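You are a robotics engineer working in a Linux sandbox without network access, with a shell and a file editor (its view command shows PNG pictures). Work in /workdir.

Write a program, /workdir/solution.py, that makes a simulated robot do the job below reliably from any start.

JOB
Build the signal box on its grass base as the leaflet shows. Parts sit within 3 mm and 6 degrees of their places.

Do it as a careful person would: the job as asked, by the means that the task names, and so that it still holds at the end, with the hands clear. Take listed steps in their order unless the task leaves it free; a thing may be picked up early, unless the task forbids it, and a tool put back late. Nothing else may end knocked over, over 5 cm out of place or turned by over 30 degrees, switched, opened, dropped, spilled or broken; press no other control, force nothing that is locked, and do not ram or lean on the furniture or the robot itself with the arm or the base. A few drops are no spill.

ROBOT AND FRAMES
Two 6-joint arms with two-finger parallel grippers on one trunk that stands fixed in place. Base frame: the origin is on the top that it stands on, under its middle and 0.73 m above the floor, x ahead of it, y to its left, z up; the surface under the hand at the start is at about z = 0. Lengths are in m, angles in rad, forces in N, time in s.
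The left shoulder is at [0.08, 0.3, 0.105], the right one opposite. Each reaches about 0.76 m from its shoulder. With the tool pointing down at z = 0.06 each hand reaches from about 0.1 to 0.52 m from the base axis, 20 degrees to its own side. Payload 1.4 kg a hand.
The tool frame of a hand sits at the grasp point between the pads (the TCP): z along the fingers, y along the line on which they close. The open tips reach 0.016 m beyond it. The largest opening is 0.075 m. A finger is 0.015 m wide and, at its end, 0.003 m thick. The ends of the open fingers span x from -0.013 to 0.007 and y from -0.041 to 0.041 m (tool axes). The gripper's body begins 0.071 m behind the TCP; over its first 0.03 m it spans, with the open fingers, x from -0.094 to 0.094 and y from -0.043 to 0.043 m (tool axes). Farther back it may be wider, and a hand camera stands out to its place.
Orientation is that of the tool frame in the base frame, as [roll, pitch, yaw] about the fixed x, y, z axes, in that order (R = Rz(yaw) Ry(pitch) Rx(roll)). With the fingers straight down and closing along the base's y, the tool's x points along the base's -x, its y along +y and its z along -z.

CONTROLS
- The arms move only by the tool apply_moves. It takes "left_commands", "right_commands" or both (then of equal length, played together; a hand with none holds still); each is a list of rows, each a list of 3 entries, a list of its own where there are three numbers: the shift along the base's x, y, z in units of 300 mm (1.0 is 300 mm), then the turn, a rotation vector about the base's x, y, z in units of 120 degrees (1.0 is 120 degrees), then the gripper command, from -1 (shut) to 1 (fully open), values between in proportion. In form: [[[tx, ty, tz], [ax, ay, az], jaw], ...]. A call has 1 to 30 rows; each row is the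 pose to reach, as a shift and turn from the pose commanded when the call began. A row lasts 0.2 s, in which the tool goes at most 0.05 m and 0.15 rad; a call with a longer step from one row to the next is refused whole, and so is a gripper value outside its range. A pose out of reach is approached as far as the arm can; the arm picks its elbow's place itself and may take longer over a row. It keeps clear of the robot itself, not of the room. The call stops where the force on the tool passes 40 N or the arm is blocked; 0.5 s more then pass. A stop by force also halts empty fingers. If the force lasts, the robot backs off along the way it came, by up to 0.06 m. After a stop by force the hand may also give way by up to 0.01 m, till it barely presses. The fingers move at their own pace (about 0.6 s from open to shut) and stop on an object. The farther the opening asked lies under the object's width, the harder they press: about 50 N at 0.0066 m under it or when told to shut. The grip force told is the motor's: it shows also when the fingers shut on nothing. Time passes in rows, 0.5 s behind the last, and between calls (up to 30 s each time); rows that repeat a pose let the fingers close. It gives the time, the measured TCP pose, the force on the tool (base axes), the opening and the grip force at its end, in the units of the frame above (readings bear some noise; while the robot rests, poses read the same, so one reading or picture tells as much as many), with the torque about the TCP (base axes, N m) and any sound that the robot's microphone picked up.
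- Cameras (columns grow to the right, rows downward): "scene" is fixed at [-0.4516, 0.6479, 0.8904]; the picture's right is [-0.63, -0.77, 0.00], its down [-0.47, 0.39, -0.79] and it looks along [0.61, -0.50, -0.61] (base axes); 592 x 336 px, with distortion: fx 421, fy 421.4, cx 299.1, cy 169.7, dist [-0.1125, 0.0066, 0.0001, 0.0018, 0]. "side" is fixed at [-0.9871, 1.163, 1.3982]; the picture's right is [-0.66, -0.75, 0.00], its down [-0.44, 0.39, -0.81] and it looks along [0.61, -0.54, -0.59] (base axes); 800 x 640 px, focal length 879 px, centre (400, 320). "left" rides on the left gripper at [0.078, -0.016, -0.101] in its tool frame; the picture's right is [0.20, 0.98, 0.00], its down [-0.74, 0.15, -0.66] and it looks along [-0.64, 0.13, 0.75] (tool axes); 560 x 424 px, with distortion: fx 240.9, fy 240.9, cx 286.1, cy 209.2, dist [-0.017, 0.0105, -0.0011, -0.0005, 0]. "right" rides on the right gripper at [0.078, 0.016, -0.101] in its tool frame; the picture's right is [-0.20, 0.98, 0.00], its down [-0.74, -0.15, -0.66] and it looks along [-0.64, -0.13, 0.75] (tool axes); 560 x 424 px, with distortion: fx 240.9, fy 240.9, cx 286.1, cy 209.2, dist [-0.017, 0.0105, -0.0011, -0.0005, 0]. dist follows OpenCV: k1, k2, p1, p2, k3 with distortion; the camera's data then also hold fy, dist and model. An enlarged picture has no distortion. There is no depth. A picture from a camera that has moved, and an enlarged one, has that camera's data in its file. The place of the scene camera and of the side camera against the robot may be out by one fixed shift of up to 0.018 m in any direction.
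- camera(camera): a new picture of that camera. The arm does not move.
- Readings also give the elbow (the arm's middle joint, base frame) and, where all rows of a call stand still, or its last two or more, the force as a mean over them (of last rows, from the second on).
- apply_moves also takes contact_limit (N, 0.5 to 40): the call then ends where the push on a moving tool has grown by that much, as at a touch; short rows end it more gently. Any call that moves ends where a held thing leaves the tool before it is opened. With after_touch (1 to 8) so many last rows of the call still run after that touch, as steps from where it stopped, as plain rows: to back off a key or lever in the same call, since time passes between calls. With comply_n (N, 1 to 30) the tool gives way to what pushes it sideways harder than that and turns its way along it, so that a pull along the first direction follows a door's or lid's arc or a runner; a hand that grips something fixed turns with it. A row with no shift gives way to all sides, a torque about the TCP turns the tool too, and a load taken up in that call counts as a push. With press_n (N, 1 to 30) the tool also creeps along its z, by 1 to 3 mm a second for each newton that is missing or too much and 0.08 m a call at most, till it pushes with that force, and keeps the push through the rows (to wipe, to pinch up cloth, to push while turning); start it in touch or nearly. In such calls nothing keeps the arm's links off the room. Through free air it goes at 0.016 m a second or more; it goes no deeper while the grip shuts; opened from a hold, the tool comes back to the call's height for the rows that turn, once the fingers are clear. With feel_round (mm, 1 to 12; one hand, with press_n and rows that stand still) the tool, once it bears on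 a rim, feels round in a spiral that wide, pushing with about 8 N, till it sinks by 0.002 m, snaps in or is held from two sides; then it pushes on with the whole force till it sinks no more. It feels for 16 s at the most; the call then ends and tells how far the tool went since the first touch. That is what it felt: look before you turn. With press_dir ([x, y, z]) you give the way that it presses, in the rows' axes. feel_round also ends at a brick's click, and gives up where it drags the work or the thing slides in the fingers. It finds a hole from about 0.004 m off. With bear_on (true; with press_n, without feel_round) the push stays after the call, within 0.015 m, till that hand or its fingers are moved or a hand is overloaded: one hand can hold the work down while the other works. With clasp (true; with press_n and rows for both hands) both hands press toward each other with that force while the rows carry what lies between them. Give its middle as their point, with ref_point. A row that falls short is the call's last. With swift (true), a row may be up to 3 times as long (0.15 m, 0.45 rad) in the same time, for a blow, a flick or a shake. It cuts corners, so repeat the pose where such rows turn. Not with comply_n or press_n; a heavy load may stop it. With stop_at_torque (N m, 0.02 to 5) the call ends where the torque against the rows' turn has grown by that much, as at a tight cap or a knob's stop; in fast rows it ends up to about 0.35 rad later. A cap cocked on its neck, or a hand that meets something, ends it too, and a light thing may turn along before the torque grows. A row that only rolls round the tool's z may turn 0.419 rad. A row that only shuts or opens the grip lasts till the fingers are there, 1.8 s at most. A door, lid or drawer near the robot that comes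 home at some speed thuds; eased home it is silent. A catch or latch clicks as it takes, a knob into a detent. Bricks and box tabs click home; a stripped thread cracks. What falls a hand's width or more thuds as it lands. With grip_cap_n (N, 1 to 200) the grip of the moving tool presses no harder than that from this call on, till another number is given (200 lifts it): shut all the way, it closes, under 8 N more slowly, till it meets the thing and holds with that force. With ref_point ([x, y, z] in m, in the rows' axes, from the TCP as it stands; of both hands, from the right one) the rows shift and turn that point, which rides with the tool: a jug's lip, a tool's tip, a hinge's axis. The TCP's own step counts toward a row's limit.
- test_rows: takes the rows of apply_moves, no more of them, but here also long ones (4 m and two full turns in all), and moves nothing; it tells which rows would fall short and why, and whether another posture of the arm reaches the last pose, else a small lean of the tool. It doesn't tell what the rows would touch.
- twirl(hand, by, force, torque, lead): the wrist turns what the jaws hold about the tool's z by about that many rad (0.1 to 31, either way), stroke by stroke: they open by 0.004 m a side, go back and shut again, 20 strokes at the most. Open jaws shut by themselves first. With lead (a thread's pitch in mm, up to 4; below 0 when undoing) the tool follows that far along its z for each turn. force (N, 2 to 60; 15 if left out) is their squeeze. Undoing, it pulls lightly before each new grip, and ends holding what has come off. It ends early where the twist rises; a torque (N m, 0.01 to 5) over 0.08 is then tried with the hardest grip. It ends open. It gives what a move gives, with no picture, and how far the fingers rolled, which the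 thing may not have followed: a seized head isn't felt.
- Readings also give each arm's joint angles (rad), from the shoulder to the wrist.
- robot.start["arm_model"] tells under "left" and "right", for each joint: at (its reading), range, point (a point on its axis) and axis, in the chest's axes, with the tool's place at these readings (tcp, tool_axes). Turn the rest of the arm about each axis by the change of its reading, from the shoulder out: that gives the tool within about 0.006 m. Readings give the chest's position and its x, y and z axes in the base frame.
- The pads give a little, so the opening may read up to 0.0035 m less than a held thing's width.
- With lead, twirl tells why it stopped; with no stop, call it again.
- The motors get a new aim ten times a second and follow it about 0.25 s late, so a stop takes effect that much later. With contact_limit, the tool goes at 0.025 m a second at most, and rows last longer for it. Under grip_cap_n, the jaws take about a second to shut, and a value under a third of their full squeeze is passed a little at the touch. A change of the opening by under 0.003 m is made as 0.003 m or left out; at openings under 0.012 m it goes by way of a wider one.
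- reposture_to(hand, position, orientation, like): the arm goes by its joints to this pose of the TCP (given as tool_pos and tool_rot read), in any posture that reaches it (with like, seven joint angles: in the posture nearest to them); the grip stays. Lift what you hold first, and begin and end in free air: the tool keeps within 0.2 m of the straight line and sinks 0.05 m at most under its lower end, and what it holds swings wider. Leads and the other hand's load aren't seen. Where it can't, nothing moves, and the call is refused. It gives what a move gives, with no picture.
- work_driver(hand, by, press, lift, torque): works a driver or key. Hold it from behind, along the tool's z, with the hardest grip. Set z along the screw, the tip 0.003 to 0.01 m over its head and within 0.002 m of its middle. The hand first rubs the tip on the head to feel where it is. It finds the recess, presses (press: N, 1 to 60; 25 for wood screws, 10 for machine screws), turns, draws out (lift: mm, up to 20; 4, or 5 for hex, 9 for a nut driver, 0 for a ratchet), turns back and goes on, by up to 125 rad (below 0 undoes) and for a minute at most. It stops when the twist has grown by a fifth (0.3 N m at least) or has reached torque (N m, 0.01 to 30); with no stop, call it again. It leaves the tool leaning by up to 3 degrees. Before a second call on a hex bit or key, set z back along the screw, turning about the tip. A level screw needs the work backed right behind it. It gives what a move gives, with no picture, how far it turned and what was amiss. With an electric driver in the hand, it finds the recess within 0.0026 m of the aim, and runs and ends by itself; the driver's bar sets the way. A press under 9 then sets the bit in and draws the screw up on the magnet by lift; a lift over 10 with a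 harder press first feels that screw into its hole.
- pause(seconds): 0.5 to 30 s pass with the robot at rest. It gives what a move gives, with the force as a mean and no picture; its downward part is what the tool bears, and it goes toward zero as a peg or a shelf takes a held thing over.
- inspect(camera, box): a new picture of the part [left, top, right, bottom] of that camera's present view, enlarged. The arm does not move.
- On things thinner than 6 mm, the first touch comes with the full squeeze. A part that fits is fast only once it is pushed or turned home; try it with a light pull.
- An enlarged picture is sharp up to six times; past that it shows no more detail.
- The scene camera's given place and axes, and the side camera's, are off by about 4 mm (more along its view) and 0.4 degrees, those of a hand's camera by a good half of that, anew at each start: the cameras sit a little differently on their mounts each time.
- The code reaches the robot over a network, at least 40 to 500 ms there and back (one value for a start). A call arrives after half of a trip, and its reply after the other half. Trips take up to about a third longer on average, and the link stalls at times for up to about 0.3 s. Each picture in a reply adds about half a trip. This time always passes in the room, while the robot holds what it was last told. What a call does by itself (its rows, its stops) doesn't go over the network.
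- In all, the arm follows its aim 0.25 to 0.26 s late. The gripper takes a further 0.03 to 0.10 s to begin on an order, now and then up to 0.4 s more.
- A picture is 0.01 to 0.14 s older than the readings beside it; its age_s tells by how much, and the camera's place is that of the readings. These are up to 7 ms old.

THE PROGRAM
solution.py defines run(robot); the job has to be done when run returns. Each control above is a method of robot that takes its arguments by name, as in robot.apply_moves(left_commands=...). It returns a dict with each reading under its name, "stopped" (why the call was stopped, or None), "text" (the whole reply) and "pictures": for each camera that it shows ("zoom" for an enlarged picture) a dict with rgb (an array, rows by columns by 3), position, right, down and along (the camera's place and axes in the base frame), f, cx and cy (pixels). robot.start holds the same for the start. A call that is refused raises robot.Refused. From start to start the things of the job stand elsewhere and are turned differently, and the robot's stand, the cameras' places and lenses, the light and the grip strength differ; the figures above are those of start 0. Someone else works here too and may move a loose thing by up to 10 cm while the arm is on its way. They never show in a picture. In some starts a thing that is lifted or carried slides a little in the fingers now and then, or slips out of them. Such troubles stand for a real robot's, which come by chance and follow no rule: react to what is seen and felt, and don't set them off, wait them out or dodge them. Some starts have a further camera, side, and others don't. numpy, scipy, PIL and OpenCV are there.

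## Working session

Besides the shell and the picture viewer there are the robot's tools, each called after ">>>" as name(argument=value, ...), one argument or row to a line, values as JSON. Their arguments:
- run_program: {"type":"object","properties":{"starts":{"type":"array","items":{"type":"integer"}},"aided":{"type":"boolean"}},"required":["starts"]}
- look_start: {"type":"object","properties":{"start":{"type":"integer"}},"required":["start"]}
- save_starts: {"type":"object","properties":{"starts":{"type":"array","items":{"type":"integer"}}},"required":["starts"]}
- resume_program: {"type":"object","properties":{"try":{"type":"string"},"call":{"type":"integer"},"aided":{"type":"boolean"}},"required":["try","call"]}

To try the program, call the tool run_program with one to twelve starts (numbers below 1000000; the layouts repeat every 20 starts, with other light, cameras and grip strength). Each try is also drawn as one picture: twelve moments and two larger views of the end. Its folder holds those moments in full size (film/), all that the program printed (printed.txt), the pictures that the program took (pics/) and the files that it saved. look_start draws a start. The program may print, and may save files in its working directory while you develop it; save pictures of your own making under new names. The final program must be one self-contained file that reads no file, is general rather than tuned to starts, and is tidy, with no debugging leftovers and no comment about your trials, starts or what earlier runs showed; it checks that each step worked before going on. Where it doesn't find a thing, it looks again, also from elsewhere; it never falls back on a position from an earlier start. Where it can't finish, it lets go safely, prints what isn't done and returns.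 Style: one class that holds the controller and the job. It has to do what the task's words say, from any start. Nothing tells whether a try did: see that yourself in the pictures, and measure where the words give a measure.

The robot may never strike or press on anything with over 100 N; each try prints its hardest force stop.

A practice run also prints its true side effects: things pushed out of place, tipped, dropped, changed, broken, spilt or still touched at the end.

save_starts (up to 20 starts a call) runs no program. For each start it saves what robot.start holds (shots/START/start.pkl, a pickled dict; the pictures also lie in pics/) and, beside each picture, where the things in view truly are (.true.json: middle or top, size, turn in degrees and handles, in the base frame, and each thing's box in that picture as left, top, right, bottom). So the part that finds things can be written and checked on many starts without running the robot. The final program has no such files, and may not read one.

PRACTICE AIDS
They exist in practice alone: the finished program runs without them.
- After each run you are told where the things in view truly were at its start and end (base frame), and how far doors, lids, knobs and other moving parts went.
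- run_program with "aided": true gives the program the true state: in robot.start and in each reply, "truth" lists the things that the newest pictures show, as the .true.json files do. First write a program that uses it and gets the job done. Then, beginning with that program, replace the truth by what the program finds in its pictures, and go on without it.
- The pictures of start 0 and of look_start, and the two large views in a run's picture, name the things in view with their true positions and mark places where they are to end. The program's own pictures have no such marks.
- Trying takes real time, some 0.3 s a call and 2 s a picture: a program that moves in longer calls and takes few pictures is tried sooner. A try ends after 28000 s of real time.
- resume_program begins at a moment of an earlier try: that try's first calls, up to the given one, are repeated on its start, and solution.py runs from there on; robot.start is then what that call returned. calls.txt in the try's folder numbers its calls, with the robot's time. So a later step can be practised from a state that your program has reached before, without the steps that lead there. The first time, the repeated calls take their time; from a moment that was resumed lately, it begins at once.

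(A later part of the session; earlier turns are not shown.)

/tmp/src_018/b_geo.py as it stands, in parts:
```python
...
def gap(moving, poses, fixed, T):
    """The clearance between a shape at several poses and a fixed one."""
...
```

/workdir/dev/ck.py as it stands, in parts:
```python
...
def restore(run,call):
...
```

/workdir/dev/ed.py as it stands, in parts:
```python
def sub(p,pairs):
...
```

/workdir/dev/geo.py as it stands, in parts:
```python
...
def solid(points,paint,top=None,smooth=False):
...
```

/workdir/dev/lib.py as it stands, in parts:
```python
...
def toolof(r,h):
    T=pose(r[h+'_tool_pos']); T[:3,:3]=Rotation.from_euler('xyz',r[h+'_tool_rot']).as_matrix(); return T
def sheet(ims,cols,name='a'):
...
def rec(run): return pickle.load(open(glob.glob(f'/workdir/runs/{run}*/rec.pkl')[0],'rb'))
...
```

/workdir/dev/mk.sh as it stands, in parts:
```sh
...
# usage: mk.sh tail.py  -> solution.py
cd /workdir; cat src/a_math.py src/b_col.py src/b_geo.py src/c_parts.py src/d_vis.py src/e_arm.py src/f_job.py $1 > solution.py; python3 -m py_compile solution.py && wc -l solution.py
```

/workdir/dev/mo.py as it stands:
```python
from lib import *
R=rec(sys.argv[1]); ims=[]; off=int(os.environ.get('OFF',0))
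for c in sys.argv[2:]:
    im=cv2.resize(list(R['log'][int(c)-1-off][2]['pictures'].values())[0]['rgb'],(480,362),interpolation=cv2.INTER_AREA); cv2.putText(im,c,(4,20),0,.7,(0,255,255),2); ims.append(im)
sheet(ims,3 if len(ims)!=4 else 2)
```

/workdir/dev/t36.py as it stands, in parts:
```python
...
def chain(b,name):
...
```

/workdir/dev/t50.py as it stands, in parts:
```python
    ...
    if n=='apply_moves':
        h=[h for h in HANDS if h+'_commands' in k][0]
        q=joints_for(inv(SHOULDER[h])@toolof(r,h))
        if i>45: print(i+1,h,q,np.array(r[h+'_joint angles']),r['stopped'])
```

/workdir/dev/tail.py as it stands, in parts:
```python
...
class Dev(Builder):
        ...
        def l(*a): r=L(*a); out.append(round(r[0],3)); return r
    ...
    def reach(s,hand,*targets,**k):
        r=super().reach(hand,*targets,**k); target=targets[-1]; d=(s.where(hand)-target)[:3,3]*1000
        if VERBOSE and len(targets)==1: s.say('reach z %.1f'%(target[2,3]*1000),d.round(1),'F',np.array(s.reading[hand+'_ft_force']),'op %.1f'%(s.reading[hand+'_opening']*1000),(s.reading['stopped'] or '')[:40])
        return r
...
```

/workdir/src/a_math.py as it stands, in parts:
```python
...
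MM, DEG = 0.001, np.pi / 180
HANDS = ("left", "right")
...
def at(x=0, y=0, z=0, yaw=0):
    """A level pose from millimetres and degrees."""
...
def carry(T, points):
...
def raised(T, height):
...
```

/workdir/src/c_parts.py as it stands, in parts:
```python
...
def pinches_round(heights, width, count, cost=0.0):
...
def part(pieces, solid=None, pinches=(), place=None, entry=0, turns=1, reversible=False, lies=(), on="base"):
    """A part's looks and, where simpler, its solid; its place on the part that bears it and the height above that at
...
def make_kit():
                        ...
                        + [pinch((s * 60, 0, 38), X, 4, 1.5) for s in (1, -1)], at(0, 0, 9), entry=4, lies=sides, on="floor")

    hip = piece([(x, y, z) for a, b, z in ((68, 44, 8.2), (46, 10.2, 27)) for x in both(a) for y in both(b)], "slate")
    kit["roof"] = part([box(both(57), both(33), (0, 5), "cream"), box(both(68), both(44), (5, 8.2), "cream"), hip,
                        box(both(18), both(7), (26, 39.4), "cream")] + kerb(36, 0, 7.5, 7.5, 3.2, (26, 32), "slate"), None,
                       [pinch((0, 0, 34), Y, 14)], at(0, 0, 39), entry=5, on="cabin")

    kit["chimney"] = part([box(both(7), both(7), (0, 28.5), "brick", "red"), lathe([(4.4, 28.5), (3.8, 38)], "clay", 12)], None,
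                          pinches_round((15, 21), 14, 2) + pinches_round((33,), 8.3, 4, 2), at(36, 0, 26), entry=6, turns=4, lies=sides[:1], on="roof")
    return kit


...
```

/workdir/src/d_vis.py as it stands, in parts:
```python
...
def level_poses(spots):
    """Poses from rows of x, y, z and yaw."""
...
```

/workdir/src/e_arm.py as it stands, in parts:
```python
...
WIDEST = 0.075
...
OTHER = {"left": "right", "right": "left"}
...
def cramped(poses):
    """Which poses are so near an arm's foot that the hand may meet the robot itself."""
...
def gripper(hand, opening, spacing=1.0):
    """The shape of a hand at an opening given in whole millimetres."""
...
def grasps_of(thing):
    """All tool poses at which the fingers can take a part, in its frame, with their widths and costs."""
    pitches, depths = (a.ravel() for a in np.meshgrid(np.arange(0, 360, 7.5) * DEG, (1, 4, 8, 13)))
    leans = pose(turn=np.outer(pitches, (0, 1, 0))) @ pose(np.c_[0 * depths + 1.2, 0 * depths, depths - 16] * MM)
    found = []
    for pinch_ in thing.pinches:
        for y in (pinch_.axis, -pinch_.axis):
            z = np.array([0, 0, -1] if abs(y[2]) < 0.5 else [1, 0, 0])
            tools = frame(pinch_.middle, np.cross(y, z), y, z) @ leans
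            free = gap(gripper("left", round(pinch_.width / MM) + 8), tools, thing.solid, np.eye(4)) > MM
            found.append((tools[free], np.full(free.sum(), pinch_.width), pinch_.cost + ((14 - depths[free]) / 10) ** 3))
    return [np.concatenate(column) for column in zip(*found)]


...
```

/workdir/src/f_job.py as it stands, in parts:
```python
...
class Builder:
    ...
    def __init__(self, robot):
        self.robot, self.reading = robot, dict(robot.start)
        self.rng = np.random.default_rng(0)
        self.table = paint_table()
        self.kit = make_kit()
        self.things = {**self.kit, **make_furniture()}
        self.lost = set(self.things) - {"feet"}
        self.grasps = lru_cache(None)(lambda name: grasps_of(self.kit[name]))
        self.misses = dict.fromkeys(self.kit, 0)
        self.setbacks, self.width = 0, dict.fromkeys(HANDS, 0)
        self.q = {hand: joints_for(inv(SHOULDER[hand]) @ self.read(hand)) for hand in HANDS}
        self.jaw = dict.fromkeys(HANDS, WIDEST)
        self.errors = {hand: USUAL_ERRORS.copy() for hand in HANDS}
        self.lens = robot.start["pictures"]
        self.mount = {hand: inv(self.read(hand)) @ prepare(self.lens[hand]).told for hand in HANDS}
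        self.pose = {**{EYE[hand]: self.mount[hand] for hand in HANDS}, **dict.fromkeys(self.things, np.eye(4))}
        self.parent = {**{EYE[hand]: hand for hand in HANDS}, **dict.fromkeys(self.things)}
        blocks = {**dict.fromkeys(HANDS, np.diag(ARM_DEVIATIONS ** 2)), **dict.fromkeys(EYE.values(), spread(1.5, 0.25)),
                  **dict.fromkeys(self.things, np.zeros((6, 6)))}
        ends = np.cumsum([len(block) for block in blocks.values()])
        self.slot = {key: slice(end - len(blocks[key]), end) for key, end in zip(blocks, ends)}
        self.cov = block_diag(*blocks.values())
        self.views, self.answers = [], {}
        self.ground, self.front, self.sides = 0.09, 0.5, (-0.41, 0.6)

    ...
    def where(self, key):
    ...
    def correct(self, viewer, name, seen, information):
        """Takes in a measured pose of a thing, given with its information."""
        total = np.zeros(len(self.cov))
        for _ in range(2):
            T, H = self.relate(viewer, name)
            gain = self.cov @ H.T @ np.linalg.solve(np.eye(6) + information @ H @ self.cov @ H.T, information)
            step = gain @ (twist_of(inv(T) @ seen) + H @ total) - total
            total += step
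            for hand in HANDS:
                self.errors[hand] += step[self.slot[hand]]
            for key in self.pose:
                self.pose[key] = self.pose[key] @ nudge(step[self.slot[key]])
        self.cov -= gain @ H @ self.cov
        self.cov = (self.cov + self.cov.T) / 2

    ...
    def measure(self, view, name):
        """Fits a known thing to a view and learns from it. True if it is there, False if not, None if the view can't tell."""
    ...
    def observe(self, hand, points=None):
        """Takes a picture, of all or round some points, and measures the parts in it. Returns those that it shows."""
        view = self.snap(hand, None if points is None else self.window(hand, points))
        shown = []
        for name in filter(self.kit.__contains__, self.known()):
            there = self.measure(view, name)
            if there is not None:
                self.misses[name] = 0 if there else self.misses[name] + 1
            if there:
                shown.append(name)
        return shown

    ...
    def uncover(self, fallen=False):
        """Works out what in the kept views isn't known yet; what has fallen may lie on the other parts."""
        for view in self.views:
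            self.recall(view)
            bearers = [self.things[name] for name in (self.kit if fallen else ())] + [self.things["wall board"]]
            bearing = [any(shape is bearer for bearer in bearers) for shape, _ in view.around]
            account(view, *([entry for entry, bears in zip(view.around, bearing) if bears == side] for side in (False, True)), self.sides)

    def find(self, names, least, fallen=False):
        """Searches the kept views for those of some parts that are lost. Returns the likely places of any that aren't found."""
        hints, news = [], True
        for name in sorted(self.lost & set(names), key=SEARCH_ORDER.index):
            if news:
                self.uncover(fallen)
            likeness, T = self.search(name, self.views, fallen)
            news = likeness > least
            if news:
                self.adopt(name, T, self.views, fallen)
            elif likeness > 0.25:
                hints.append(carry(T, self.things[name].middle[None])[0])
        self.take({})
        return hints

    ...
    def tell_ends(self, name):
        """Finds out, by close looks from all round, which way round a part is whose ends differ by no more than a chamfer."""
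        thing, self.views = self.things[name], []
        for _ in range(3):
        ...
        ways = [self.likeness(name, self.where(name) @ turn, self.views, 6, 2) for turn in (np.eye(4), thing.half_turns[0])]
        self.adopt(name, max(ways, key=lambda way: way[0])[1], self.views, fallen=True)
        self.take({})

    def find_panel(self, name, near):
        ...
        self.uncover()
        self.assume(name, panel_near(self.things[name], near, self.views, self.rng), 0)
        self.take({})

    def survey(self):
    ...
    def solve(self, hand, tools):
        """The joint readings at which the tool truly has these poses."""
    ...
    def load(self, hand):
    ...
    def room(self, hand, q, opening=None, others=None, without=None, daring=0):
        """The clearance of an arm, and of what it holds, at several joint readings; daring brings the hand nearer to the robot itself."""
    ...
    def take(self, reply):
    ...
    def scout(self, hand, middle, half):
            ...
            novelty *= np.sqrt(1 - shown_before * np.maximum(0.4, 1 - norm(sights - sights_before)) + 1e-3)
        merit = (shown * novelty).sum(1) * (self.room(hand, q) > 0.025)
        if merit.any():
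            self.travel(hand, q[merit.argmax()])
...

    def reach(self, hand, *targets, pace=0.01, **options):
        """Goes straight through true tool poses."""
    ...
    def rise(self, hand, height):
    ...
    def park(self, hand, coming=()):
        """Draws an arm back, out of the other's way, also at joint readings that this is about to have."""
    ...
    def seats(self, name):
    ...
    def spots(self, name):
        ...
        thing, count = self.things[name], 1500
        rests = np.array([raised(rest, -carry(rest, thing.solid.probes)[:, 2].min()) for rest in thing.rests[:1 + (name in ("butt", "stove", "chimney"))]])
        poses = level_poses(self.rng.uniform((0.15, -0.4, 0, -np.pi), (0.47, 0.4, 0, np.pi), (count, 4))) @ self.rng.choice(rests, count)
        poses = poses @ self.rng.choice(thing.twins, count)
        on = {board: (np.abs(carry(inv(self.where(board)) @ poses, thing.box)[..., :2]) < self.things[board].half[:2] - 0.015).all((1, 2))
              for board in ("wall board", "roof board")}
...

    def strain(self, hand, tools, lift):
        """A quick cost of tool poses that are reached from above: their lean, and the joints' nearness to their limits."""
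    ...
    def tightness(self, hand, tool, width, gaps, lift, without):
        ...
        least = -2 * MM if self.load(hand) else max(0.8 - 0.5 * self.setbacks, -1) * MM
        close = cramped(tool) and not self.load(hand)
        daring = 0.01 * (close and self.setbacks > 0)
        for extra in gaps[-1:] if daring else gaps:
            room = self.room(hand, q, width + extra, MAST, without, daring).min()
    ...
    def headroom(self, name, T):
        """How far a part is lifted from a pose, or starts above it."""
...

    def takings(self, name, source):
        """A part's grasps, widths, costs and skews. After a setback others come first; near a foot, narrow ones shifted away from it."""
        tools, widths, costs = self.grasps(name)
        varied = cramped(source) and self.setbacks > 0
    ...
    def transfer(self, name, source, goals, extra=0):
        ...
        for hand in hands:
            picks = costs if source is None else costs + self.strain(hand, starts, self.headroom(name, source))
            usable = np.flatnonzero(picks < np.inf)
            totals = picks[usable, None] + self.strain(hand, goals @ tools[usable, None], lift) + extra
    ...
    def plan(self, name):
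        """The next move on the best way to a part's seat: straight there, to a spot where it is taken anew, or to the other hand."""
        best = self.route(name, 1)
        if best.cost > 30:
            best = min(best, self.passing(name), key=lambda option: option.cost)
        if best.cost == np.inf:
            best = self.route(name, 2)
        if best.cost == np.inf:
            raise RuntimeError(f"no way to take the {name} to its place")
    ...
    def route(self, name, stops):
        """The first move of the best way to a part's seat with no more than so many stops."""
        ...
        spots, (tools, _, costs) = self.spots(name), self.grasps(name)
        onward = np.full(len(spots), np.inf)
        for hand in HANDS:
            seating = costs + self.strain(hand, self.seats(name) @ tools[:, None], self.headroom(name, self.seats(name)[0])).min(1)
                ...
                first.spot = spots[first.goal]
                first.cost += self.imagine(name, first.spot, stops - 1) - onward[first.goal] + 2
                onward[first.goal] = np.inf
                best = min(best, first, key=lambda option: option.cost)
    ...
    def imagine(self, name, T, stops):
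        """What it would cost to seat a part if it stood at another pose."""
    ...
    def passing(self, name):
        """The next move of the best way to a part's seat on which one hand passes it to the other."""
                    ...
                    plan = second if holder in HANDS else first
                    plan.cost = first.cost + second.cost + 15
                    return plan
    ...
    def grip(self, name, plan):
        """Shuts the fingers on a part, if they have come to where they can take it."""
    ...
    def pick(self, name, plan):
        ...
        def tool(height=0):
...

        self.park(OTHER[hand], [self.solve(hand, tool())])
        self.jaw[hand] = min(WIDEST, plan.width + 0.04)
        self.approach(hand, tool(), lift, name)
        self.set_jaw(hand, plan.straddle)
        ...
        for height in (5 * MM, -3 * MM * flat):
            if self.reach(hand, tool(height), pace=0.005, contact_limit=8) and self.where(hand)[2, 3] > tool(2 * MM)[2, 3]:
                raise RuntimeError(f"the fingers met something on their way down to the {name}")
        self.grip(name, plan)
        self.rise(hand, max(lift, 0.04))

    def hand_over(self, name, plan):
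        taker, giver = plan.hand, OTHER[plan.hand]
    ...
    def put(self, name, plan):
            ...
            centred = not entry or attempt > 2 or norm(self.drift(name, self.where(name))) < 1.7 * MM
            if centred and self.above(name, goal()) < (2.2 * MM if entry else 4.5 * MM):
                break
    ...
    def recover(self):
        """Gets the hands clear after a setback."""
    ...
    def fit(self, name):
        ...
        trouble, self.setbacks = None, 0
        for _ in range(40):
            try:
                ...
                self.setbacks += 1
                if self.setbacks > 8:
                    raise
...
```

View /workdir/runs/034_start133/film.png

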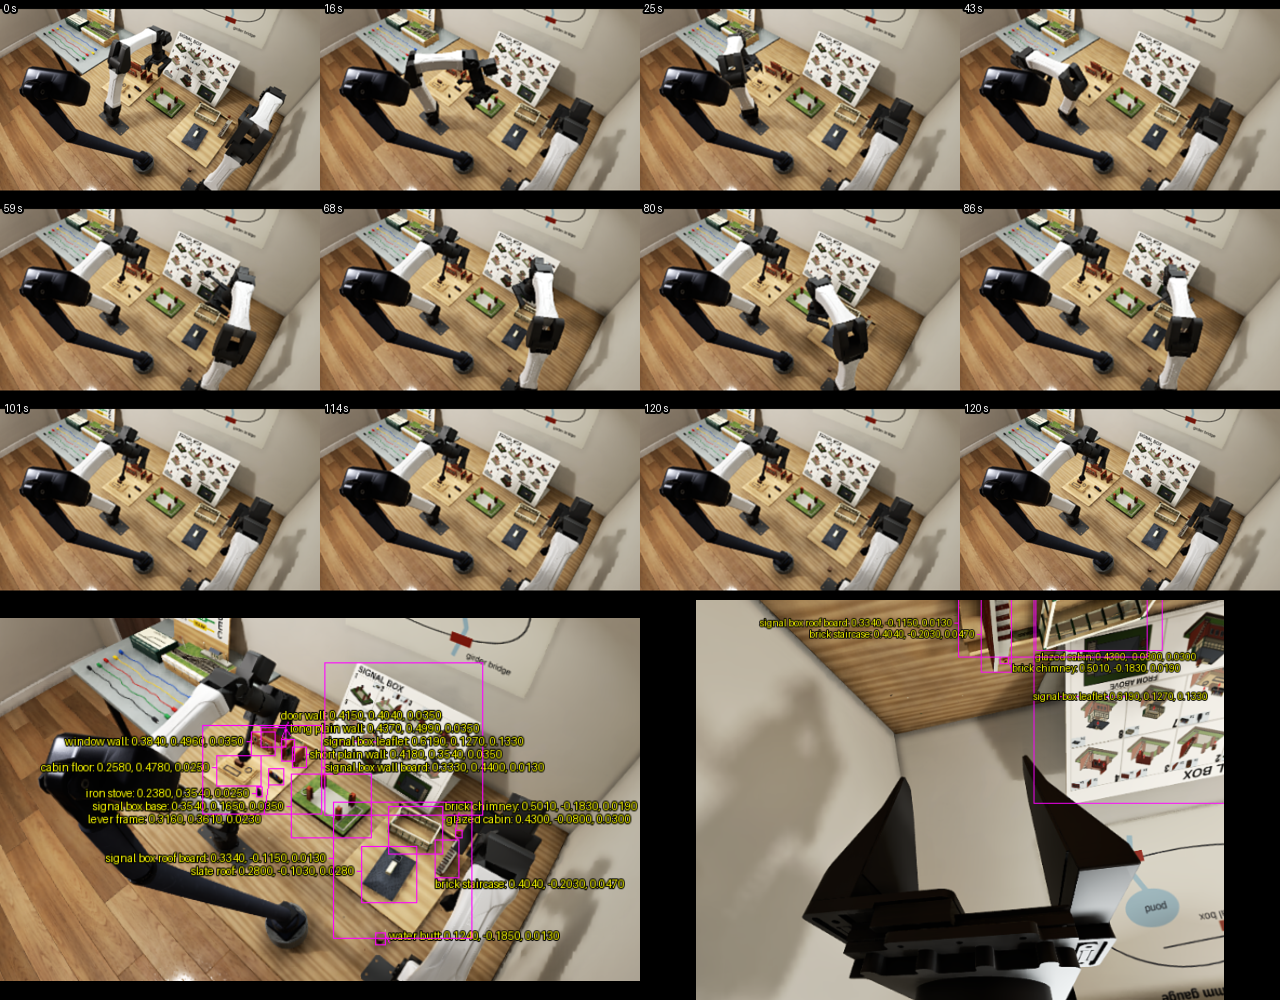

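```bash
cd /workdir; awk '$1>=566' runs/034_start135/log.txt | grep -v "search\|reach\|settle\| rel \| obs " | cut -c1-150 | head -70; awk '$1>=76 && $1<=88' runs/034_start135/log.txt | cut -c1-150;  awk '$1>=548 && $1<=559' runs/034_start135/log.txt | cut -c1-150
```

```text
566 > plan stove
569 plan stove left cost 1.4 seat [0. -0. 24.] dir [-0.07 0.11 -0.99] w 0.015 0.5s
569 > pick stove
580 !! the fingers can't get to the stove
580 > recover
581 > plan stove
583 plan stove left cost 1.5 seat [0. -0. 24.] dir [0. 0.13 -0.99] w 0.015 0.5s
583 > pick stove
593 > plan stove
593 plan stove left cost 1.2 seat [0. -0. 23.] dir [0. 0.13 -0.99] w 0.015 0.0s
593 > put stove
610 > fit levers
610 > plan levers
610 plan levers left cost 2.8 seat [-5. 0. 23.] dir [0.26 0. -0.97] w 0.014 0.4s
610 > pick levers
623 > plan levers
623 plan levers left cost 0.6 seat [-5. -1. 23.] dir [0.26 0. -0.97] w 0.014 0.0s
623 > put levers
641 > fit cabin
641 > plan cabin
641 plan cabin right cost 2.3 spot [1. -36. 41.] dir [0. 0. -1.] w 0.004 1.4s
641 > pick cabin
653 > plan cabin
653 plan cabin right cost 2.3 spot [1. -35. 42.] dir [0. 0. -1.] w 0.004 0.7s
653 > put cabin
670 > plan cabin
670 plan cabin left cost 0.3 seat [2. 36. 41.] dir [-0.13 0. -0.99] w 0.004 0.0s
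670 > pick cabin
682 > plan cabin
682 plan cabin left cost 0.2 seat [2. 37. 40.] dir [-0.13 0. -0.99] w 0.004 0.0s
682 > put cabin
703 > fit roof
703 > plan roof
703 plan roof left cost 4.1 seat [9. 0. 46.] dir [-0.5 0. -0.87] w 0.014 0.1s
703 > pick roof
715 > plan roof
715 plan roof left cost 1.2 seat [9. 0. 49.] dir [-0.5 -0. -0.86] w 0.014 0.0s
715 > put roof
735 > fit chimney
735 > plan chimney
735 plan chimney right cost 6.2 seat [0. -7. 38.] dir [0. 0.71 -0.71] w 0.0083 0.1s
735 > pick chimney
746 !! the fingers missed the chimney
746 > recover
748 > plan chimney
748 plan chimney right cost 6.5 seat [0. -3. 34.] dir [0. 0.71 -0.71] w 0.0083 0.1s
748 > pick chimney
758 !! the fingers missed the chimney
758 > recover
760 > plan chimney
760 plan chimney right cost 6.6 seat [0. -7. 38.] dir [0. 0.71 -0.71] w 0.0083 0.1s
760 > pick chimney
770 !! the fingers missed the chimney
770 > recover
772 > plan chimney
772 plan chimney right cost 6.5 seat [0. -7. 38.] dir [0. 0.71 -0.71] w 0.0083 0.1s
772 > pick chimney
782 !! the fingers missed the chimney
782 > recover
784 > plan chimney
784 plan chimney right cost 6.3 seat [0. -7. 38.] dir [0. 0.71 -0.71] w 0.0083 0.1s
784 > pick chimney
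794 !! the fingers missed the chimney
794 > recover
796 > plan chimney
796 plan chimney right cost 7.1 seat [0. -9. 41.] dir [0. 0.71 -0.71] w 0.0083 0.1s
796 > pick chimney
806 !! the fingers missed the chimney
806 > recover
808 > plan chimney
76 plan butt left cost 11.7 spot [-4. 14. 14.] dir [0.26 -0.96 0.13] w 0.0194 2.2s
76 > pick butt
85 settle 3 0.7
87 reach z 31.8 [0.5 -0.7 19.5] F [0.2 -2.4 0.8] op 33.6
88 reach z 26.8 [0.5 -0.7 24.5] F [0.8 -0.8 -0.1] op 33.6
88 !! the fingers can't get to the butt
88 > recover
548 plan stove left cost 1.2 seat [-0. 1. 24.] dir [0. 0. -1.] w 0.015 1.4s
548 > pick stove
555 settle 2 0.6
557 reach z 30.3 [0.1 0.2 13.1] F [-0.9 0.6 0.5] op 29.0
558 reach z 25.3 [0.5 0.3 17.9] F [-1.1 0.2 0.6] op 29.0
559 !! the fingers missed the stove
559 > recover
```

```bash
cd /workdir/dev; cat > t52.py <<'E'
from lib import *
R=rec(sys.argv[1])
for c in sys.argv[2:]:
    n,k,r=R['log'][int(c)-1]
    hs=[h for h in HANDS if h+'_commands' in k]
    print(c,n,{a:b for a,b in k.items() if 'commands' not in a},[(h,len(k[h+'_commands']),np.array(k[h+'_commands'][-1][0])*300,r.get(h+'_tool_pos'),r.get(h+'_opening'),r.get(h+'_joint angles')) for h in hs],r['text'][:330].replace('\n',' '))
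E
python3 t52.py 034_start135 85 87 88 555 557 558 565 744 745 746 2>&1 | cut -c1-620;  python3 mo.py 034_start135 86 556 743 2>&1 | tail -3
```

```text
85 apply_moves {} [('left', 10, array([ 0.85, -3.39, -3.95]), [0.1438, -0.2278, 0.0591], 0.0336, [1.435, 0.815, 0.0, 0.963, 1.096, 1.379, -1.684])] time: 216.2 left_tool_pos: [0.1438, -0.2278, 0.0591] left_tool_rot: [2.85, 0.154, -0.026] left_ft_force: [1.0, -2.6, 0.7] left_torque: [0.0, 0.0, 0.02] left_opening: 0.0336 left_gripper_force: 0.1 left_joint angles: [1.435, 0.815, 0.0, 0.963, 1.096, 1.379, -1.684] left_elbow: [0.0891, 0.0899, 0.2858] left hand out of reach, appr
87 apply_moves {'contact_limit': 8} [('left', 8, array([ -0.71,  -0.  , -19.39]), [0.1438, -0.228, 0.0592], 0.0336, [1.435, 0.813, 0.0, 0.963, 1.094, 1.379, -1.684])] time: 218.9 left_tool_pos: [0.1438, -0.228, 0.0592] left_tool_rot: [2.848, 0.153, -0.026] left_ft_force: [0.2, -2.4, 0.8] left_torque: [0.0, -0.03, 0.0] left_opening: 0.0336 left_gripper_force: 0.1 left_joint angles: [1.435, 0.813, 0.0, 0.963, 1.094, 1.379, -1.684] left_elbow: [0.0891, 0.0899, 0.2858] left hand out of reach, app
88 apply_moves {'contact_limit': 8} [('left', 10, array([ -0.76,   0.08, -24.5 ]), [0.1438, -0.228, 0.0592], 0.0336, [1.435, 0.813, 0.0, 0.963, 1.094, 1.379, -1.684])] time: 220.3 left_tool_pos: [0.1438, -0.228, 0.0592] left_tool_rot: [2.848, 0.153, -0.026] left_ft_force: [0.8, -0.8, -0.1] left_torque: [0.03, 0.01, 0.0] left_opening: 0.0336 left_gripper_force: 0.0 left_joint angles: [1.435, 0.813, 0.0, 0.963, 1.094, 1.379, -1.684] left_elbow: [0.0891, 0.0899, 0.2858] left hand out of reach, ap
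555 apply_moves {} [('left', 9, array([  1.55,  -0.53, -16.02]), [0.1542, 0.2695, 0.0483], 0.029, [0.056, -0.579, 0.0, 2.536, 1.154, 1.562, 0.574])] time: 1244.0 left_tool_pos: [0.1542, 0.2695, 0.0483] left_tool_rot: [-3.117, 0.023, -2.623] left_ft_force: [-0.3, 0.7, 0.2] left_mean force: [0.43, -0.16, 0.53] left_torque: [0.0, 0.02, 0.0] left_opening: 0.029 left_gripper_force: 0.1 left_joint angles: [0.056, -0.579, 0.0, 2.536, 1.154, 1.562, 0.574] left_elbow: [-0.0641, 0.306
557 apply_moves {'contact_limit': 8} [('left', 8, array([  0.67,   0.69, -18.81]), [0.1549, 0.2702, 0.0425], 0.029, [0.051, -0.565, 0.0, 2.553, 1.129, 1.567, 0.585])] time: 1246.0 left_tool_pos: [0.1549, 0.2702, 0.0425] left_tool_rot: [-3.126, 0.019, -2.607] left_ft_force: [-0.9, 0.6, 0.5] left_torque: [0.0, -0.01, 0.0] left_opening: 0.029 left_gripper_force: 0.1 left_joint angles: [0.051, -0.565, 0.0, 2.553, 1.129, 1.567, 0.585] left_elbow: [-0.061, 0.306, 0.328] left hand out of reach, appr
558 apply_moves {'contact_limit': 8} [('left', 8, array([ -0.1 ,  -0.  , -18.03]), [0.1553, 0.2703, 0.0423], 0.029, [0.051, -0.565, 0.0, 2.553, 1.127, 1.567, 0.585])] time: 1247.2 left_tool_pos: [0.1553, 0.2703, 0.0423] left_tool_rot: [-3.124, 0.021, -2.607] left_ft_force: [-1.1, 0.2, 0.6] left_torque: [-0.01, 0.01, 0.01] left_opening: 0.029 left_gripper_force: 0.0 left_joint angles: [0.051, -0.565, 0.0, 2.553, 1.127, 1.567, 0.585] left_elbow: [-0.061, 0.306, 0.328] left hand out of reach, ap
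565 apply_moves {} [('left', 6, array([-2.35, -0.33, -6.5 ]), [0.1568, 0.2706, 0.1001], 0.0546, [0.03, -0.592, 0.0, 2.334, 1.363, 1.567, 0.621])] time: 1258.3 left_tool_pos: [0.1568, 0.2706, 0.1001] left_tool_rot: [-3.117, 0.028, -2.55] left_ft_force: [-0.2, 0.6, -1.4] left_torque: [-0.05, -0.04, 0.0] left_opening: 0.0546 left_gripper_force: 0.0 left_joint angles: [0.03, -0.592, 0.0, 2.334, 1.363, 1.567, 0.621] left_elbow: [-0.0671, 0.304, 0.324] right_tool_pos: [0.3157, 
744 apply_moves {'contact_limit': 8} [('right', 8, array([  0.09,   0.63, -18.8 ]), [0.4906, -0.2902, 0.0335], 0.022, [0.052, 0.232, 0.0, 2.082, 0.089, 1.639, -0.028])] time: 1654.9 left_tool_pos: [0.3109, 0.3248, 0.2315] left_tool_rot: [-3.135, 0.679, -3.047] left_ft_force: [1.1, 0.8, 0.9] left_mean force: [-0.01, -0.18, 0.15] left_torque: [0.0, 0.04, -0.03] left_opening: 0.0227 left_gripper_force: 0.0 left_joint angles: [-0.106, -0.449, 0.0, 1.838, 1.075, 1.557, -0.01] left_elbow: [-0.034, 0.
745 apply_moves {'contact_limit': 8} [('right', 4, array([ 0.41,  1.45, -5.09]), [0.4912, -0.2886, 0.0285], 0.022, [0.056, 0.244, 0.0, 2.089, 0.072, 1.639, -0.028])] time: 1656.5 left_tool_pos: [0.3109, 0.3248, 0.2315] left_tool_rot: [-3.135, 0.679, -3.047] left_ft_force: [0.6, 0.2, 0.2] left_mean force: [-0.11, 0.16, 0.5] left_torque: [0.0, 0.05, 0.04] left_opening: 0.0227 left_gripper_force: 0.0 left_joint angles: [-0.106, -0.449, 0.0, 1.838, 1.075, 1.557, -0.01] left_elbow: [-0.034, 0.29,
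746 apply_moves {} [('right', 3, array([0., 0., 0.]), [0.4915, -0.2896, 0.0284], 0.0126, [0.051, 0.244, 0.0, 2.089, 0.068, 1.634, -0.028])] time: 1658.1 left_tool_pos: [0.3109, 0.3248, 0.2315] left_tool_rot: [-3.135, 0.679, -3.047] left_ft_force: [0.0, -0.1, 0.3] left_mean force: [0.31, 0.07, 0.39] left_torque: [-0.03, 0.0, -0.01] left_opening: 0.0227 left_gripper_force: 0.1 left_joint angles: [-0.106, -0.449, 0.0, 1.838, 1.075, 1.557, -0.01] left_elbow: [-0.034, 0.
```

```bash
cd /workdir/dev; cat > t53.py <<'E'
from lib import *
R=rec(sys.argv[1])
for c in sys.argv[2:]:
    n,k,r=R['log'][int(c)-1]
    print(c,[l[:400] for l in r['text'].split('\n') if 'reach' in l or 'stopped' in l or 'short' in l], [x for x in r if x not in R['start']])
E
python3 t53.py 034_start135 85 87 88 557 558 565; python3 - <<'E'
from lib import *
R=rec('034_start135')
for i in range(70,76): n,k,r=R['log'][i]; print(i+1,n,r['text'][:300])
E
```

```text
85 ['left hand out of reach, approached as far as the arm can: row 7 (row 7: the arm would meet the other arm; short by 0.005 m and 0.0 rad)'] ['left hand out of reach, approached as far as the arm can', "left joints allow a turn about the tool's z of"]
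87 ['left hand out of reach, approached as far as the arm can: row 2 (row 2: the arm would meet the other arm; short by 0.005 m and 0.0 rad)'] ['left hand out of reach, approached as far as the arm can', "left joints allow a turn about the tool's z of"]
88 ['left hand out of reach, approached as far as the arm can: row 2 (row 2: the arm would meet the other arm; short by 0.004 m and 0.0 rad)'] ['left hand out of reach, approached as far as the arm can', "left joints allow a turn about the tool's z of"]
557 ["left hand out of reach, approached as far as the arm can: row 3 (row 3: the arm would meet the robot's body; short by 0.003 m and 0.017 rad)"] ['left hand out of reach, approached as far as the arm can', "left joints allow a turn about the tool's z of"]
558 ["left hand out of reach, approached as far as the arm can: row 2 (row 2: the arm would meet the robot's body; short by 0.005 m and 0.017 rad)"] ['left hand out of reach, approached as far as the arm can', "left joints allow a turn about the tool's z of"]
565 ["stopped in row 3 (left hand): the arm was blocked (arm near the robot's body); the commanded pose is now the measured one"] ["left joints allow a turn about the tool's z of", 'stops so far', 'stopped in row 3 (left hand)']
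71 apply_moves time: 172.8
left_tool_pos: [0.3137, 0.3258, 0.2322]
left_tool_rot: [3.138, 0.687, -3.028]
left_ft_force: [0.0, 0.1, 0.9]
left_mean force: [0.25, 0.03, 0.85]
left_torque: [0.01, -0.02, -0.01]
left_opening: 0.0336
left_gripper_force: 0.0
left_joint angles: [-0.094, -0.447, 0.0, 1.838, 1.061, 1.587, 0.
72 test_rows left hand would fall short: row 6 (row 6: the arm would meet the other arm; short by 0.095 m and 0.07 rad; no clear posture reaches the last pose from here)
73 apply_moves time: 177.1
left_tool_pos: [0.3139, 0.3253, 0.232]
left_tool_rot: [3.138, 0.689, -3.03]
left_ft_force: [1.6, 0.3, 0.1]
left_mean force: [0.5, 0.14, 1.11]
left_torque: [0.0, 0.0, -0.01]
left_opening: 0.0283
left_gripper_force: 0.0
left_joint angles: [-0.091, -0.449, 0.0, 1.841, 1.059, 1.587, 0.016]
l
74 test_rows left hand would fall short: row 6 (row 6: the arm would meet the other arm; short by 0.13 m and 0.471 rad; no clear posture reaches the last pose from here; it does with the tool turned by [-0.262, 0.0, 0.017] rad about the base axes)
75 apply_moves time: 179.3
left_tool_pos: [0.3139, 0.3262, 0.2319]
left_tool_rot: [3.14, 0.689, -3.025]
left_ft_force: [-1.0, 0.2, 0.0]
left_mean force: [0.34, -0.02, 0.13]
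left_torque: [-0.02, 0.01, 0.03]
left_opening: 0.0336
left_gripper_force: 0.1
left_joint angles: [-0.096, -0.447, 0.0, 1.841, 1.059, 1.585, 0.
76 test_rows left hand would fall short: row 6 (row 6: the arm would meet the other arm; short by 0.081 m and 0.087 rad; no clear posture reaches the last pose from here; it does with the tool turned by [-0.367, 0.367, -0.052] rad about the base axes)
```

View /workdir/pics/a.png

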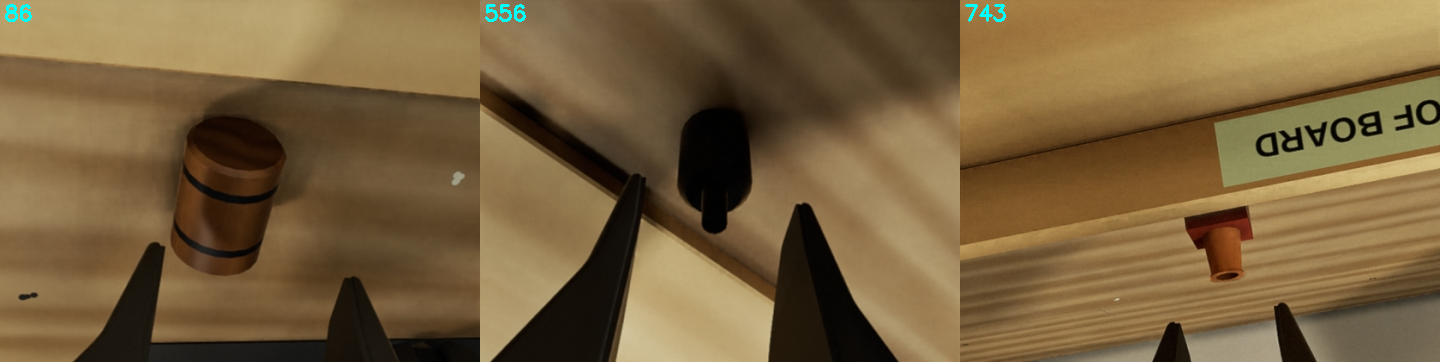

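```bash
cd /workdir; grep -l "slipped" runs/*/log.txt runs/*/printed.txt 2>/dev/null; ls runs | tr '\n' ' '; cat dev/t19.py dev/t36.py dev/par.sh
```

```text
runs/018_start51/log.txt
runs/018_start51/printed.txt
002_start1 003_start1 004_start10 005_start16 005_start3 005_start7 005_start8 006_start7 006_start8 007_start8 008_start100 008_start105 008_start106 008_start111 008_start113 009_start8 010_start21 010_start26 011_start20 011_start23 011_start25 011_start29 011_start32 011_start33 011_start35 012_start20 013_start20 014_start20 015_start20 016_start20 017_start20 017_start22 017_start23 018_start41 018_start44 018_start45 018_start46 018_start47 018_start49 018_start50 018_start51 018_start53 018_start54 018_start55 018_start57 019_start41 020_start41 020_start46 020_start47 020_start72 021_start41 022_start41 023_start41 024_start41 025_start41 026_start41 027_start41 028_start41 029_start41 030_start41 031_start41 032_start41 033_start41 034_start120 034_start121 034_start122 034_start123 034_start127 034_start128 034_start132 034_start133 034_start135 034_start136 034_start138 034_start139 from fake import *
def world(n):
    tr={}; leaf=None
    for f in glob.glob(f'/workdir/shots/{n}/pics/*.true.json'):
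        j=json.load(open(f))
        for t in (j if isinstance(j,list) else j['things']):
            if t['name'] in NAMES: tr[NAMES[t['name']]]=t
            if 'leaflet' in t['name']: leaf=t
    b=Builder(Fake(pickle.load(open(f'/workdir/shots/{n}/start.pkl','rb'))))
    for k,t in tr.items():
        if 'board' in k: b.assume({'wboard':'wall board','rboard':'roof board'}[k],true_of(t),0)
        else: b.assume(k,true_of(t),0)
    if leaf: b.assume('leaflet',at(*np.array(leaf['centre'][:2])*1000,0,leaf['yaw']+90)@at(-96),0)
    b.ground=0; b.front=BACK_WALL; b.sides=b.where("wall board")[1,3]+np.array(BENCH)
    return b
if __name__=='__main__':
  for n in map(int,sys.argv[1:]):
    b=world(n); out=[]; t0=time.time()
    for name in list(b.kit)[1:]:
        if name not in b.lost:
            try: p=b.plan(name); out.append('%s%s%.0f'%(p.hand[0],'H' if not hasattr(p,'spot') else '' if p.spot is None else 'S',p.cost))
            except RuntimeError as e: out.append('XX')
        else: out.append('?')
        b.assume(name,b.seats(name)[0],0)
    print('%2d'%n,' '.join('%5s'%o for o in out),'%.0fs'%(time.time()-t0),flush=True)
# offline: each part fallen at random places; follow plans to the seat
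from t19 import *
def chain(b,name):
    out=[]
    for i in range(7):
        try: p=b.plan(name)
        except RuntimeError: return out+['XX']
        if b.parent[name] not in HANDS:
            out.append('%s%.0f'%(p.hand[0],p.cost)); b.q[p.hand]=b.solve(p.hand,raised(b.where(name)@p.grasp,.04)); b.parent[name]=p.hand; b.pose[name]=inv(p.grasp); b.width[p.hand]=p.width; b.reading[p.hand+'_opening']=p.width
        elif p.meeting is not None:
            out.append('H'); b.parent[name]=p.hand; b.pose[name]=inv(p.grasp); b.width[p.hand]=p.width; b.reading[p.hand+'_opening']=p.width
        elif p.spot is not None: out.append('S'); b.assume(name,p.spot,0)
        else: return out+['.']
    return out+['LOOP']
if __name__=='__main__':
  for arg in sys.argv[1:]:
    n,only=(arg.split(':')+[''])[:2]; n=int(n); b=world(n); rng=np.random.default_rng(n); res=[]; t0=time.time()
    for name in list(b.kit)[1:]:
        th=b.kit[name]
        if not only or any(name.startswith(o) for o in only.split(',')):
          rests=list(th.rests[1:])+([th.half_turns[0]] if name in('floor','roof','cabin','stairs') else [])+([th.half_turns[0]@th.rests[1]] if name in('door wall','window wall') else [])
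          for rest in rests:
            while True:
                T=level_poses(rng.uniform((.15,-.35,0,-3),(.45,.35,0,3)))@raised(rest,-carry(rest,th.solid.probes)[:,2].min())
                if any((np.abs(carry(inv(b.where(k))@T,th.box)[:,:2])<b.things[k].half[:2]-.01).all() for k in BOARDS): T=raised(T,.008)
                if all(gap(th.solid,raised(T,.012*(o in BOARDS))[None],b.things[o].solid,b.where(o))[0]>.01 for o in b.known() if o!=name) and all(gap(th.solid,raised(T,.001)[None],b.things[o].solid,b.where(o))[0]>0 for o in BOARDS): break
            b.assume(name,T,0); res.append(name[:4]+':'+''.join(chain(b,name)))
        b.assume(name,b.seats(name)[0],0)
    print(n,' '.join(res),'%.0fs'%(time.time()-t0),flush=True)
#!/bin/bash
# par.sh script args... : splits the arguments over two processes
export OMP_NUM_THREADS=1; s=$1; shift; a=(); b=(); i=0
for x in "$@"; do if ((i++ % 2)); then b+=("$x"); else a+=("$x"); fi; done
python3 $s "${a[@]}" > /tmp/par_a 2>&1 & python3 $s "${b[@]}" > /tmp/par_b 2>&1; wait; cat /tmp/par_a /tmp/par_b | tail -${N:-40} | cut -c1-${W:-260}
```

```bash
cd /workdir/dev; cat > e50.py <<'E'
from ed import *
sub('src/f_job.py',[
("""            self.measure(view, name)

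    def uncover""","""            self.measure(view, name)
        self.take({})

    def uncover"""),
("""for side in (False, True)), self.sides)
""","""for side in (False, True)), self.sides)
        self.take({})
"""),
("""                hints.append(carry(T, self.things[name].middle[None])[0])
        self.take({})
""","""                hints.append(carry(T, self.things[name].middle[None])[0])
"""),
("""self.views, fallen=True)
        self.take({})
""","""self.views, fallen=True)
"""),
("""self.views, self.rng), 0)
        self.take({})
""","""self.views, self.rng), 0)
"""),
("""        merit = (shown * novelty).sum(1) * (self.room(hand, q) > 0.025)
""","""        merit = (shown * novelty).sum(1) * np.interp(self.room(hand, q), (0.003, 0.025), (0, 1)) ** 6
"""),
("""        rests = np.array([raised(rest, -carry(rest, thing.solid.probes)[:, 2].min()) for rest in thing.rests[:1 + (name in ("butt", "stove", "chimney"))]])
        poses = level_poses(self.rng.uniform((0.15, -0.4, 0, -np.pi), (0.47, 0.4, 0, np.pi), (count, 4))) @ self.rng.choice(rests, count)
        poses = poses @ self.rng.choice(thing.twins, count)
""","""        rests = [max(rest @ thing.twins, key=lambda T: T[2, :3] @ self.where(name)[2, :3])
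                 for rest in thing.rests[:1 + (name in ("butt", "stove", "chimney"))]]
        rests = np.array([raised(rest, -carry(rest, thing.solid.probes)[:, 2].min()) for rest in rests])
        poses = level_poses(self.rng.uniform((0.15, -0.4, 0, -np.pi), (0.47, 0.4, 0, np.pi), (count, 4))) @ self.rng.choice(rests, count)
"""),
("""        best = self.route(name, 1)
        if best.cost > 30:
            best = min(best, self.passing(name), key=lambda option: option.cost)
        if best.cost == np.inf:
            best = self.route(name, 2)
""","""        best = self.route(name, 1)
        if best.cost > 30:
            best = min(best, self.route(name, 2), key=lambda option: option.cost)
        if best.cost > 50:
            best = min(best, self.passing(name), key=lambda option: option.cost)
"""),
("""        onward = np.full(len(spots), np.inf)
""","""        onward = np.full(len(spots), 15.0)
"""),
("""                first.cost += self.imagine(name, first.spot, stops - 1) - onward[first.goal] + 2
""","""                first.cost += min(self.imagine(name, first.spot, stops - 1), 100) - onward[first.goal] + 2
"""),
("""plan.cost = first.cost + second.cost + 15""","""plan.cost = first.cost + second.cost + 40"""),
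("""            picks = costs if source is None else costs + self.strain(hand, starts, self.headroom(name, source))
""","""            picks = costs if source is None else costs + self.strain(hand, starts, self.headroom(name, source)) + self.qualms(hand, starts)
"""),
('''    def takings(self, name, source):
        """A part's grasps, widths, costs and skews. After a setback others come first; near a foot, narrow ones shifted away from it."""
''','''    def qualms(self, hand, tools):
        """The cost of tool poses that are like those at which the hand has failed to take a part."""
        return sum(4 * np.exp(-((tools - tool)[:, :3] ** 2 * (4, 4, 4, 1e4)).sum((1, 2))) for by, tool in self.failed if by == hand)

    def takings(self, name, source):
        """A part's grasps, widths, costs and skews. After a setback others come first; near a foot, narrow ones shifted away from it."""
'''),
("""        self.views, self.answers = [], {}""","""        self.views, self.failed, self.answers = [], [], {}"""),
("""        self.park(OTHER[hand], [self.solve(hand, tool())])
        self.jaw[hand] = min(WIDEST, plan.width + 0.04)
""","""        self.failed.append((hand, tool()))
        self.park(OTHER[hand], [self.solve(hand, tool())])
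        self.jaw[hand] = min(WIDEST, plan.width + 0.04)
"""),
("""        self.grip(name, plan)
        self.rise(hand, max(lift, 0.04))
""","""        self.grip(name, plan)
        self.rise(hand, max(lift, 0.04))
        self.failed.clear()
"""),
("""            if self.reach(hand, tool(height), pace=0.005, contact_limit=8) and self.where(hand)[2, 3] > tool(2 * MM)[2, 3]:
                raise RuntimeError(f"the fingers met something on their way down to the {name}")
""","""            touched = self.reach(hand, tool(height), pace=0.005, contact_limit=8)
            if self.where(hand)[2, 3] > tool(2 * MM if touched else max(height, 0) + 4 * MM)[2, 3]:
                raise RuntimeError(f"the fingers were held up on their way down to the {name}")
"""),
("""(2.2 * MM if entry else 4.5 * MM):""","""(2.2 if entry else 4.5 + 1.5 * attempt) * MM:"""),
("""                if self.setbacks > 8:""","""                if self.setbacks > 12:"""),
("""        for _ in range(40):""","""        for _ in range(50):"""),
("""        for hand in HANDS:
            with suppress(RuntimeError, self.robot.Refused):
                if self.load(hand):""","""        for hand in HANDS:
            with suppress(RuntimeError, self.robot.Refused):
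                self.recover()
            with suppress(RuntimeError, self.robot.Refused):
                if self.load(hand):"""),
("""        close = cramped(tool) and not self.load(hand)
        daring = 0.01 * (close and self.setbacks > 0)
""","""        close = cramped(at(x=-20) @ tool) and not self.load(hand)
        daring = 0.01 * (close and cramped(tool) and self.setbacks > 0)
"""),
])
sub('src/e_arm.py',[
("""            free = gap(gripper("left", round(pinch_.width / MM) + 8), tools, thing.solid, np.eye(4)) > MM
""","""            free = np.minimum(*(gap(gripper("left", round(pinch_.width / MM) + extra), tools, thing.solid, np.eye(4)) for extra in (4, 8))) > MM
"""),
])
sub('src/c_parts.py',[("pinches_round((15, 21), 14, 2) + pinches_round((33,), 8.3, 4, 2)","pinches_round((15, 21), 14, 2) + pinches_round((25,), 14, 2, 1) + pinches_round((33,), 8.3, 4, 2)")])
E
python3 e50.py && cat > t54.py <<'E'
from ck import *
from t36 import chain
for a in sys.argv[1:]:
    run,call,name=a.split(':'); out=[]; t0=time.time()
    for seed in range(3):
        b,tr=restore(run,int(call)); b.rng=np.random.default_rng(seed); out.append(''.join(chain(b,name)))
    print(a,*out,'%.0fs'%(time.time()-t0),flush=True)
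E
ls ../runs/034_start121/ck* | tr '\n' ' ' | sed 's/[^ ]*ck//g'; grep "plan chimney [lr]" ../runs/034_start121/log.txt; ./par.sh t54.py 034_start132:85:butt 034_start132:131:butt 034_start135:70:butt 034_start135:735:chimney 034_start132:168:butt
```

```text
0.pkl 1126.pkl 1366.pkl 1584.pkl 1816.pkl 1838.pkl 1850.pkl 1868.pkl 1880.pkl 1903.pkl 191.pkl 1914.pkl 1932.pkl 1945.pkl 1966.pkl 1979.pkl 1991.pkl 2003.pkl 2015.pkl 2027.pkl 2039.pkl 2052.pkl 2064.pkl 2075.pkl 210.pkl 223.pkl 242.pkl 253.pkl 272.pkl 284.pkl 303.pkl 315.pkl 336.pkl 349.pkl 374.pkl 387.pkl 404.pkl 405.pkl 56.pkl 568.pkl 724.pkl 914.pkl 1966 plan chimney right cost 3.5 seat [3. -0. 35.] dir [-0.5 0. -0.87] w 0.0083 0.3s
1979 plan chimney right cost 3.8 seat [3. -0. 35.] dir [-0.5 0. -0.87] w 0.0083 0.2s
1991 plan chimney right cost 4.3 seat [3. -0. 35.] dir [-0.5 0. -0.87] w 0.0083 0.3s
2003 plan chimney right cost 3.9 seat [5. -0. 39.] dir [-0.5 0. -0.87] w 0.0083 0.2s
2015 plan chimney right cost 3.7 seat [3. -0. 35.] dir [-0.5 0. -0.87] w 0.0083 0.1s
2027 plan chimney right cost 4.1 seat [3. -0. 35.] dir [-0.5 0. -0.87] w 0.0083 0.2s
2039 plan chimney right cost 3.9 seat [5. -0. 39.] dir [-0.5 0. -0.87] w 0.0083 0.2s
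2052 plan chimney right cost 5.1 seat [3. -0. 35.] dir [-0.61 0. -0.79] w 0.0083 0.2s
2064 plan chimney right cost 5.2 seat [7. -0. 43.] dir [-0.5 0. -0.87] w 0.0083 0.3s
2075 plan chimney right cost 0.8 seat [7. -1. 43.] dir [-0.5 -0.01 -0.87] w 0.0083 0.0s
034_start132:85:butt r103Sr6. r103Sr103Sr9. r103Sr9. 100s
034_start135:70:butt r12Sr9. r9Sr7. r9Sr6. 51s
034_start132:168:butt l8. l9. l7Sl9Sl0. 55s
034_start132:131:butt l12Sr8. l103Sl9Sl0. l11Sl11Sr11. 159s
034_start135:735:chimney r8. r8. r8. 3s
```

```bash
cd /workdir/dev; cat > t55.py <<'E'
from ck import *
b,tr=restore('034_start132',85); name='butt'
T=b.transfer; depth=[0]
def transfer(name,source,goals,extra=0):
    t=time.time(); p=T(name,source,goals,extra)
    print('  '*depth[0],len(goals),'cost %.1f'%p.cost,*([p.hand,goals[p.goal][:3,3],goals[p.goal][:3,2],'extra',(extra+np.zeros(len(goals)))[p.goal].round(1),'dir',p.grasp[:3,2]] if p.cost<np.inf else []),'%.1fs'%(time.time()-t)); return p
b.transfer=transfer
I=b.imagine
def imagine(*a):
    depth[0]+=1; r=I(*a); depth[0]-=1; return r
b.imagine=imagine
print(b.where(name), b.seats(name)[0])
b.plan(name)
E
OMP_NUM_THREADS=1 python3 t55.py 2>&1 | tail -70 | cut -c1-150
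```

```text
[[ 0.93  0.02 -0.37  0.17]
 [-0.37 -0.01 -0.93 -0.46]
 [-0.02  1.    0.    0.01]
 [ 0.    0.    0.    1.  ]] [[-0.69  0.72  0.    0.27]
 [-0.72 -0.69  0.    0.03]
 [ 0.   -0.    1.    0.02]
 [ 0.    0.    0.    1.  ]]
 24 cost inf 0.5s
 120 cost 4.6 right [ 0.33 -0.36  0.02] [-0.46 -0.89  0.  ] extra 3.4 dir [ 0.   -0.99  0.13] 0.3s
   24 cost inf 0.3s
 120 cost inf 0.1s
 120 cost 4.6 right [ 0.29 -0.38  0.02] [-0.74 -0.67  0.  ] extra 3.4 dir [ 0.   -0.99  0.13] 0.3s
   24 cost inf 0.4s
 120 cost inf 0.1s
 120 cost 4.7 right [ 0.23 -0.37  0.02] [-0.21 -0.98  0.  ] extra 3.5 dir [ 0.   -0.99  0.13] 0.3s
   24 cost inf 0.1s
 120 cost inf 0.1s
 24 cost inf 0.0s
 120 cost 4.6 right [ 0.39 -0.32  0.02] [-0.96 -0.28  0.  ] extra 3.4 dir [ 0.   -0.99  0.13] 0.2s
   24 cost inf 0.2s
   120 cost 4.5 right [ 0.26 -0.38  0.02] [-1.   -0.06  0.  ] extra 3.5 dir [ 0. -1. -0.] 0.4s
     24 cost inf 0.2s
   120 cost inf 0.2s
   120 cost 5.6 right [ 0.33 -0.29  0.02] [-0.03 -1.    0.  ] extra 3.5 dir [ 0.   -0.97 -0.26] 0.9s
     24 cost inf 0.2s
   120 cost inf 0.2s
   120 cost 5.7 right [ 0.36 -0.3   0.02] [-1.    0.06  0.  ] extra 3.4 dir [ 0. -1. -0.] 0.8s
     24 cost inf 0.3s
   120 cost inf 0.2s
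 120 cost inf 0.1s
 120 cost 5.4 right [ 0.22 -0.4   0.02] [0.93 0.38 0.  ] extra 4.0 dir [ 0.   -0.97  0.26] 0.6s
   24 cost inf 0.1s
   120 cost 4.4 right [ 0.23 -0.4   0.02] [0.07 1.   0.  ] extra 3.4 dir [ 0. -1.  0.] 0.4s
     24 cost inf 0.2s
   120 cost inf 0.1s
   120 cost 4.5 right [ 0.43 -0.37  0.02] [0.07 1.   0.  ] extra 3.5 dir [ 0. -1.  0.] 0.4s
     24 cost inf 0.1s
   120 cost inf 0.1s
   120 cost 4.6 right [ 0.34 -0.35  0.02] [0.4  0.92 0.  ] extra 3.6 dir [ 0. -1.  0.] 0.4s
     24 cost inf 0.1s
   120 cost inf 0.1s
```

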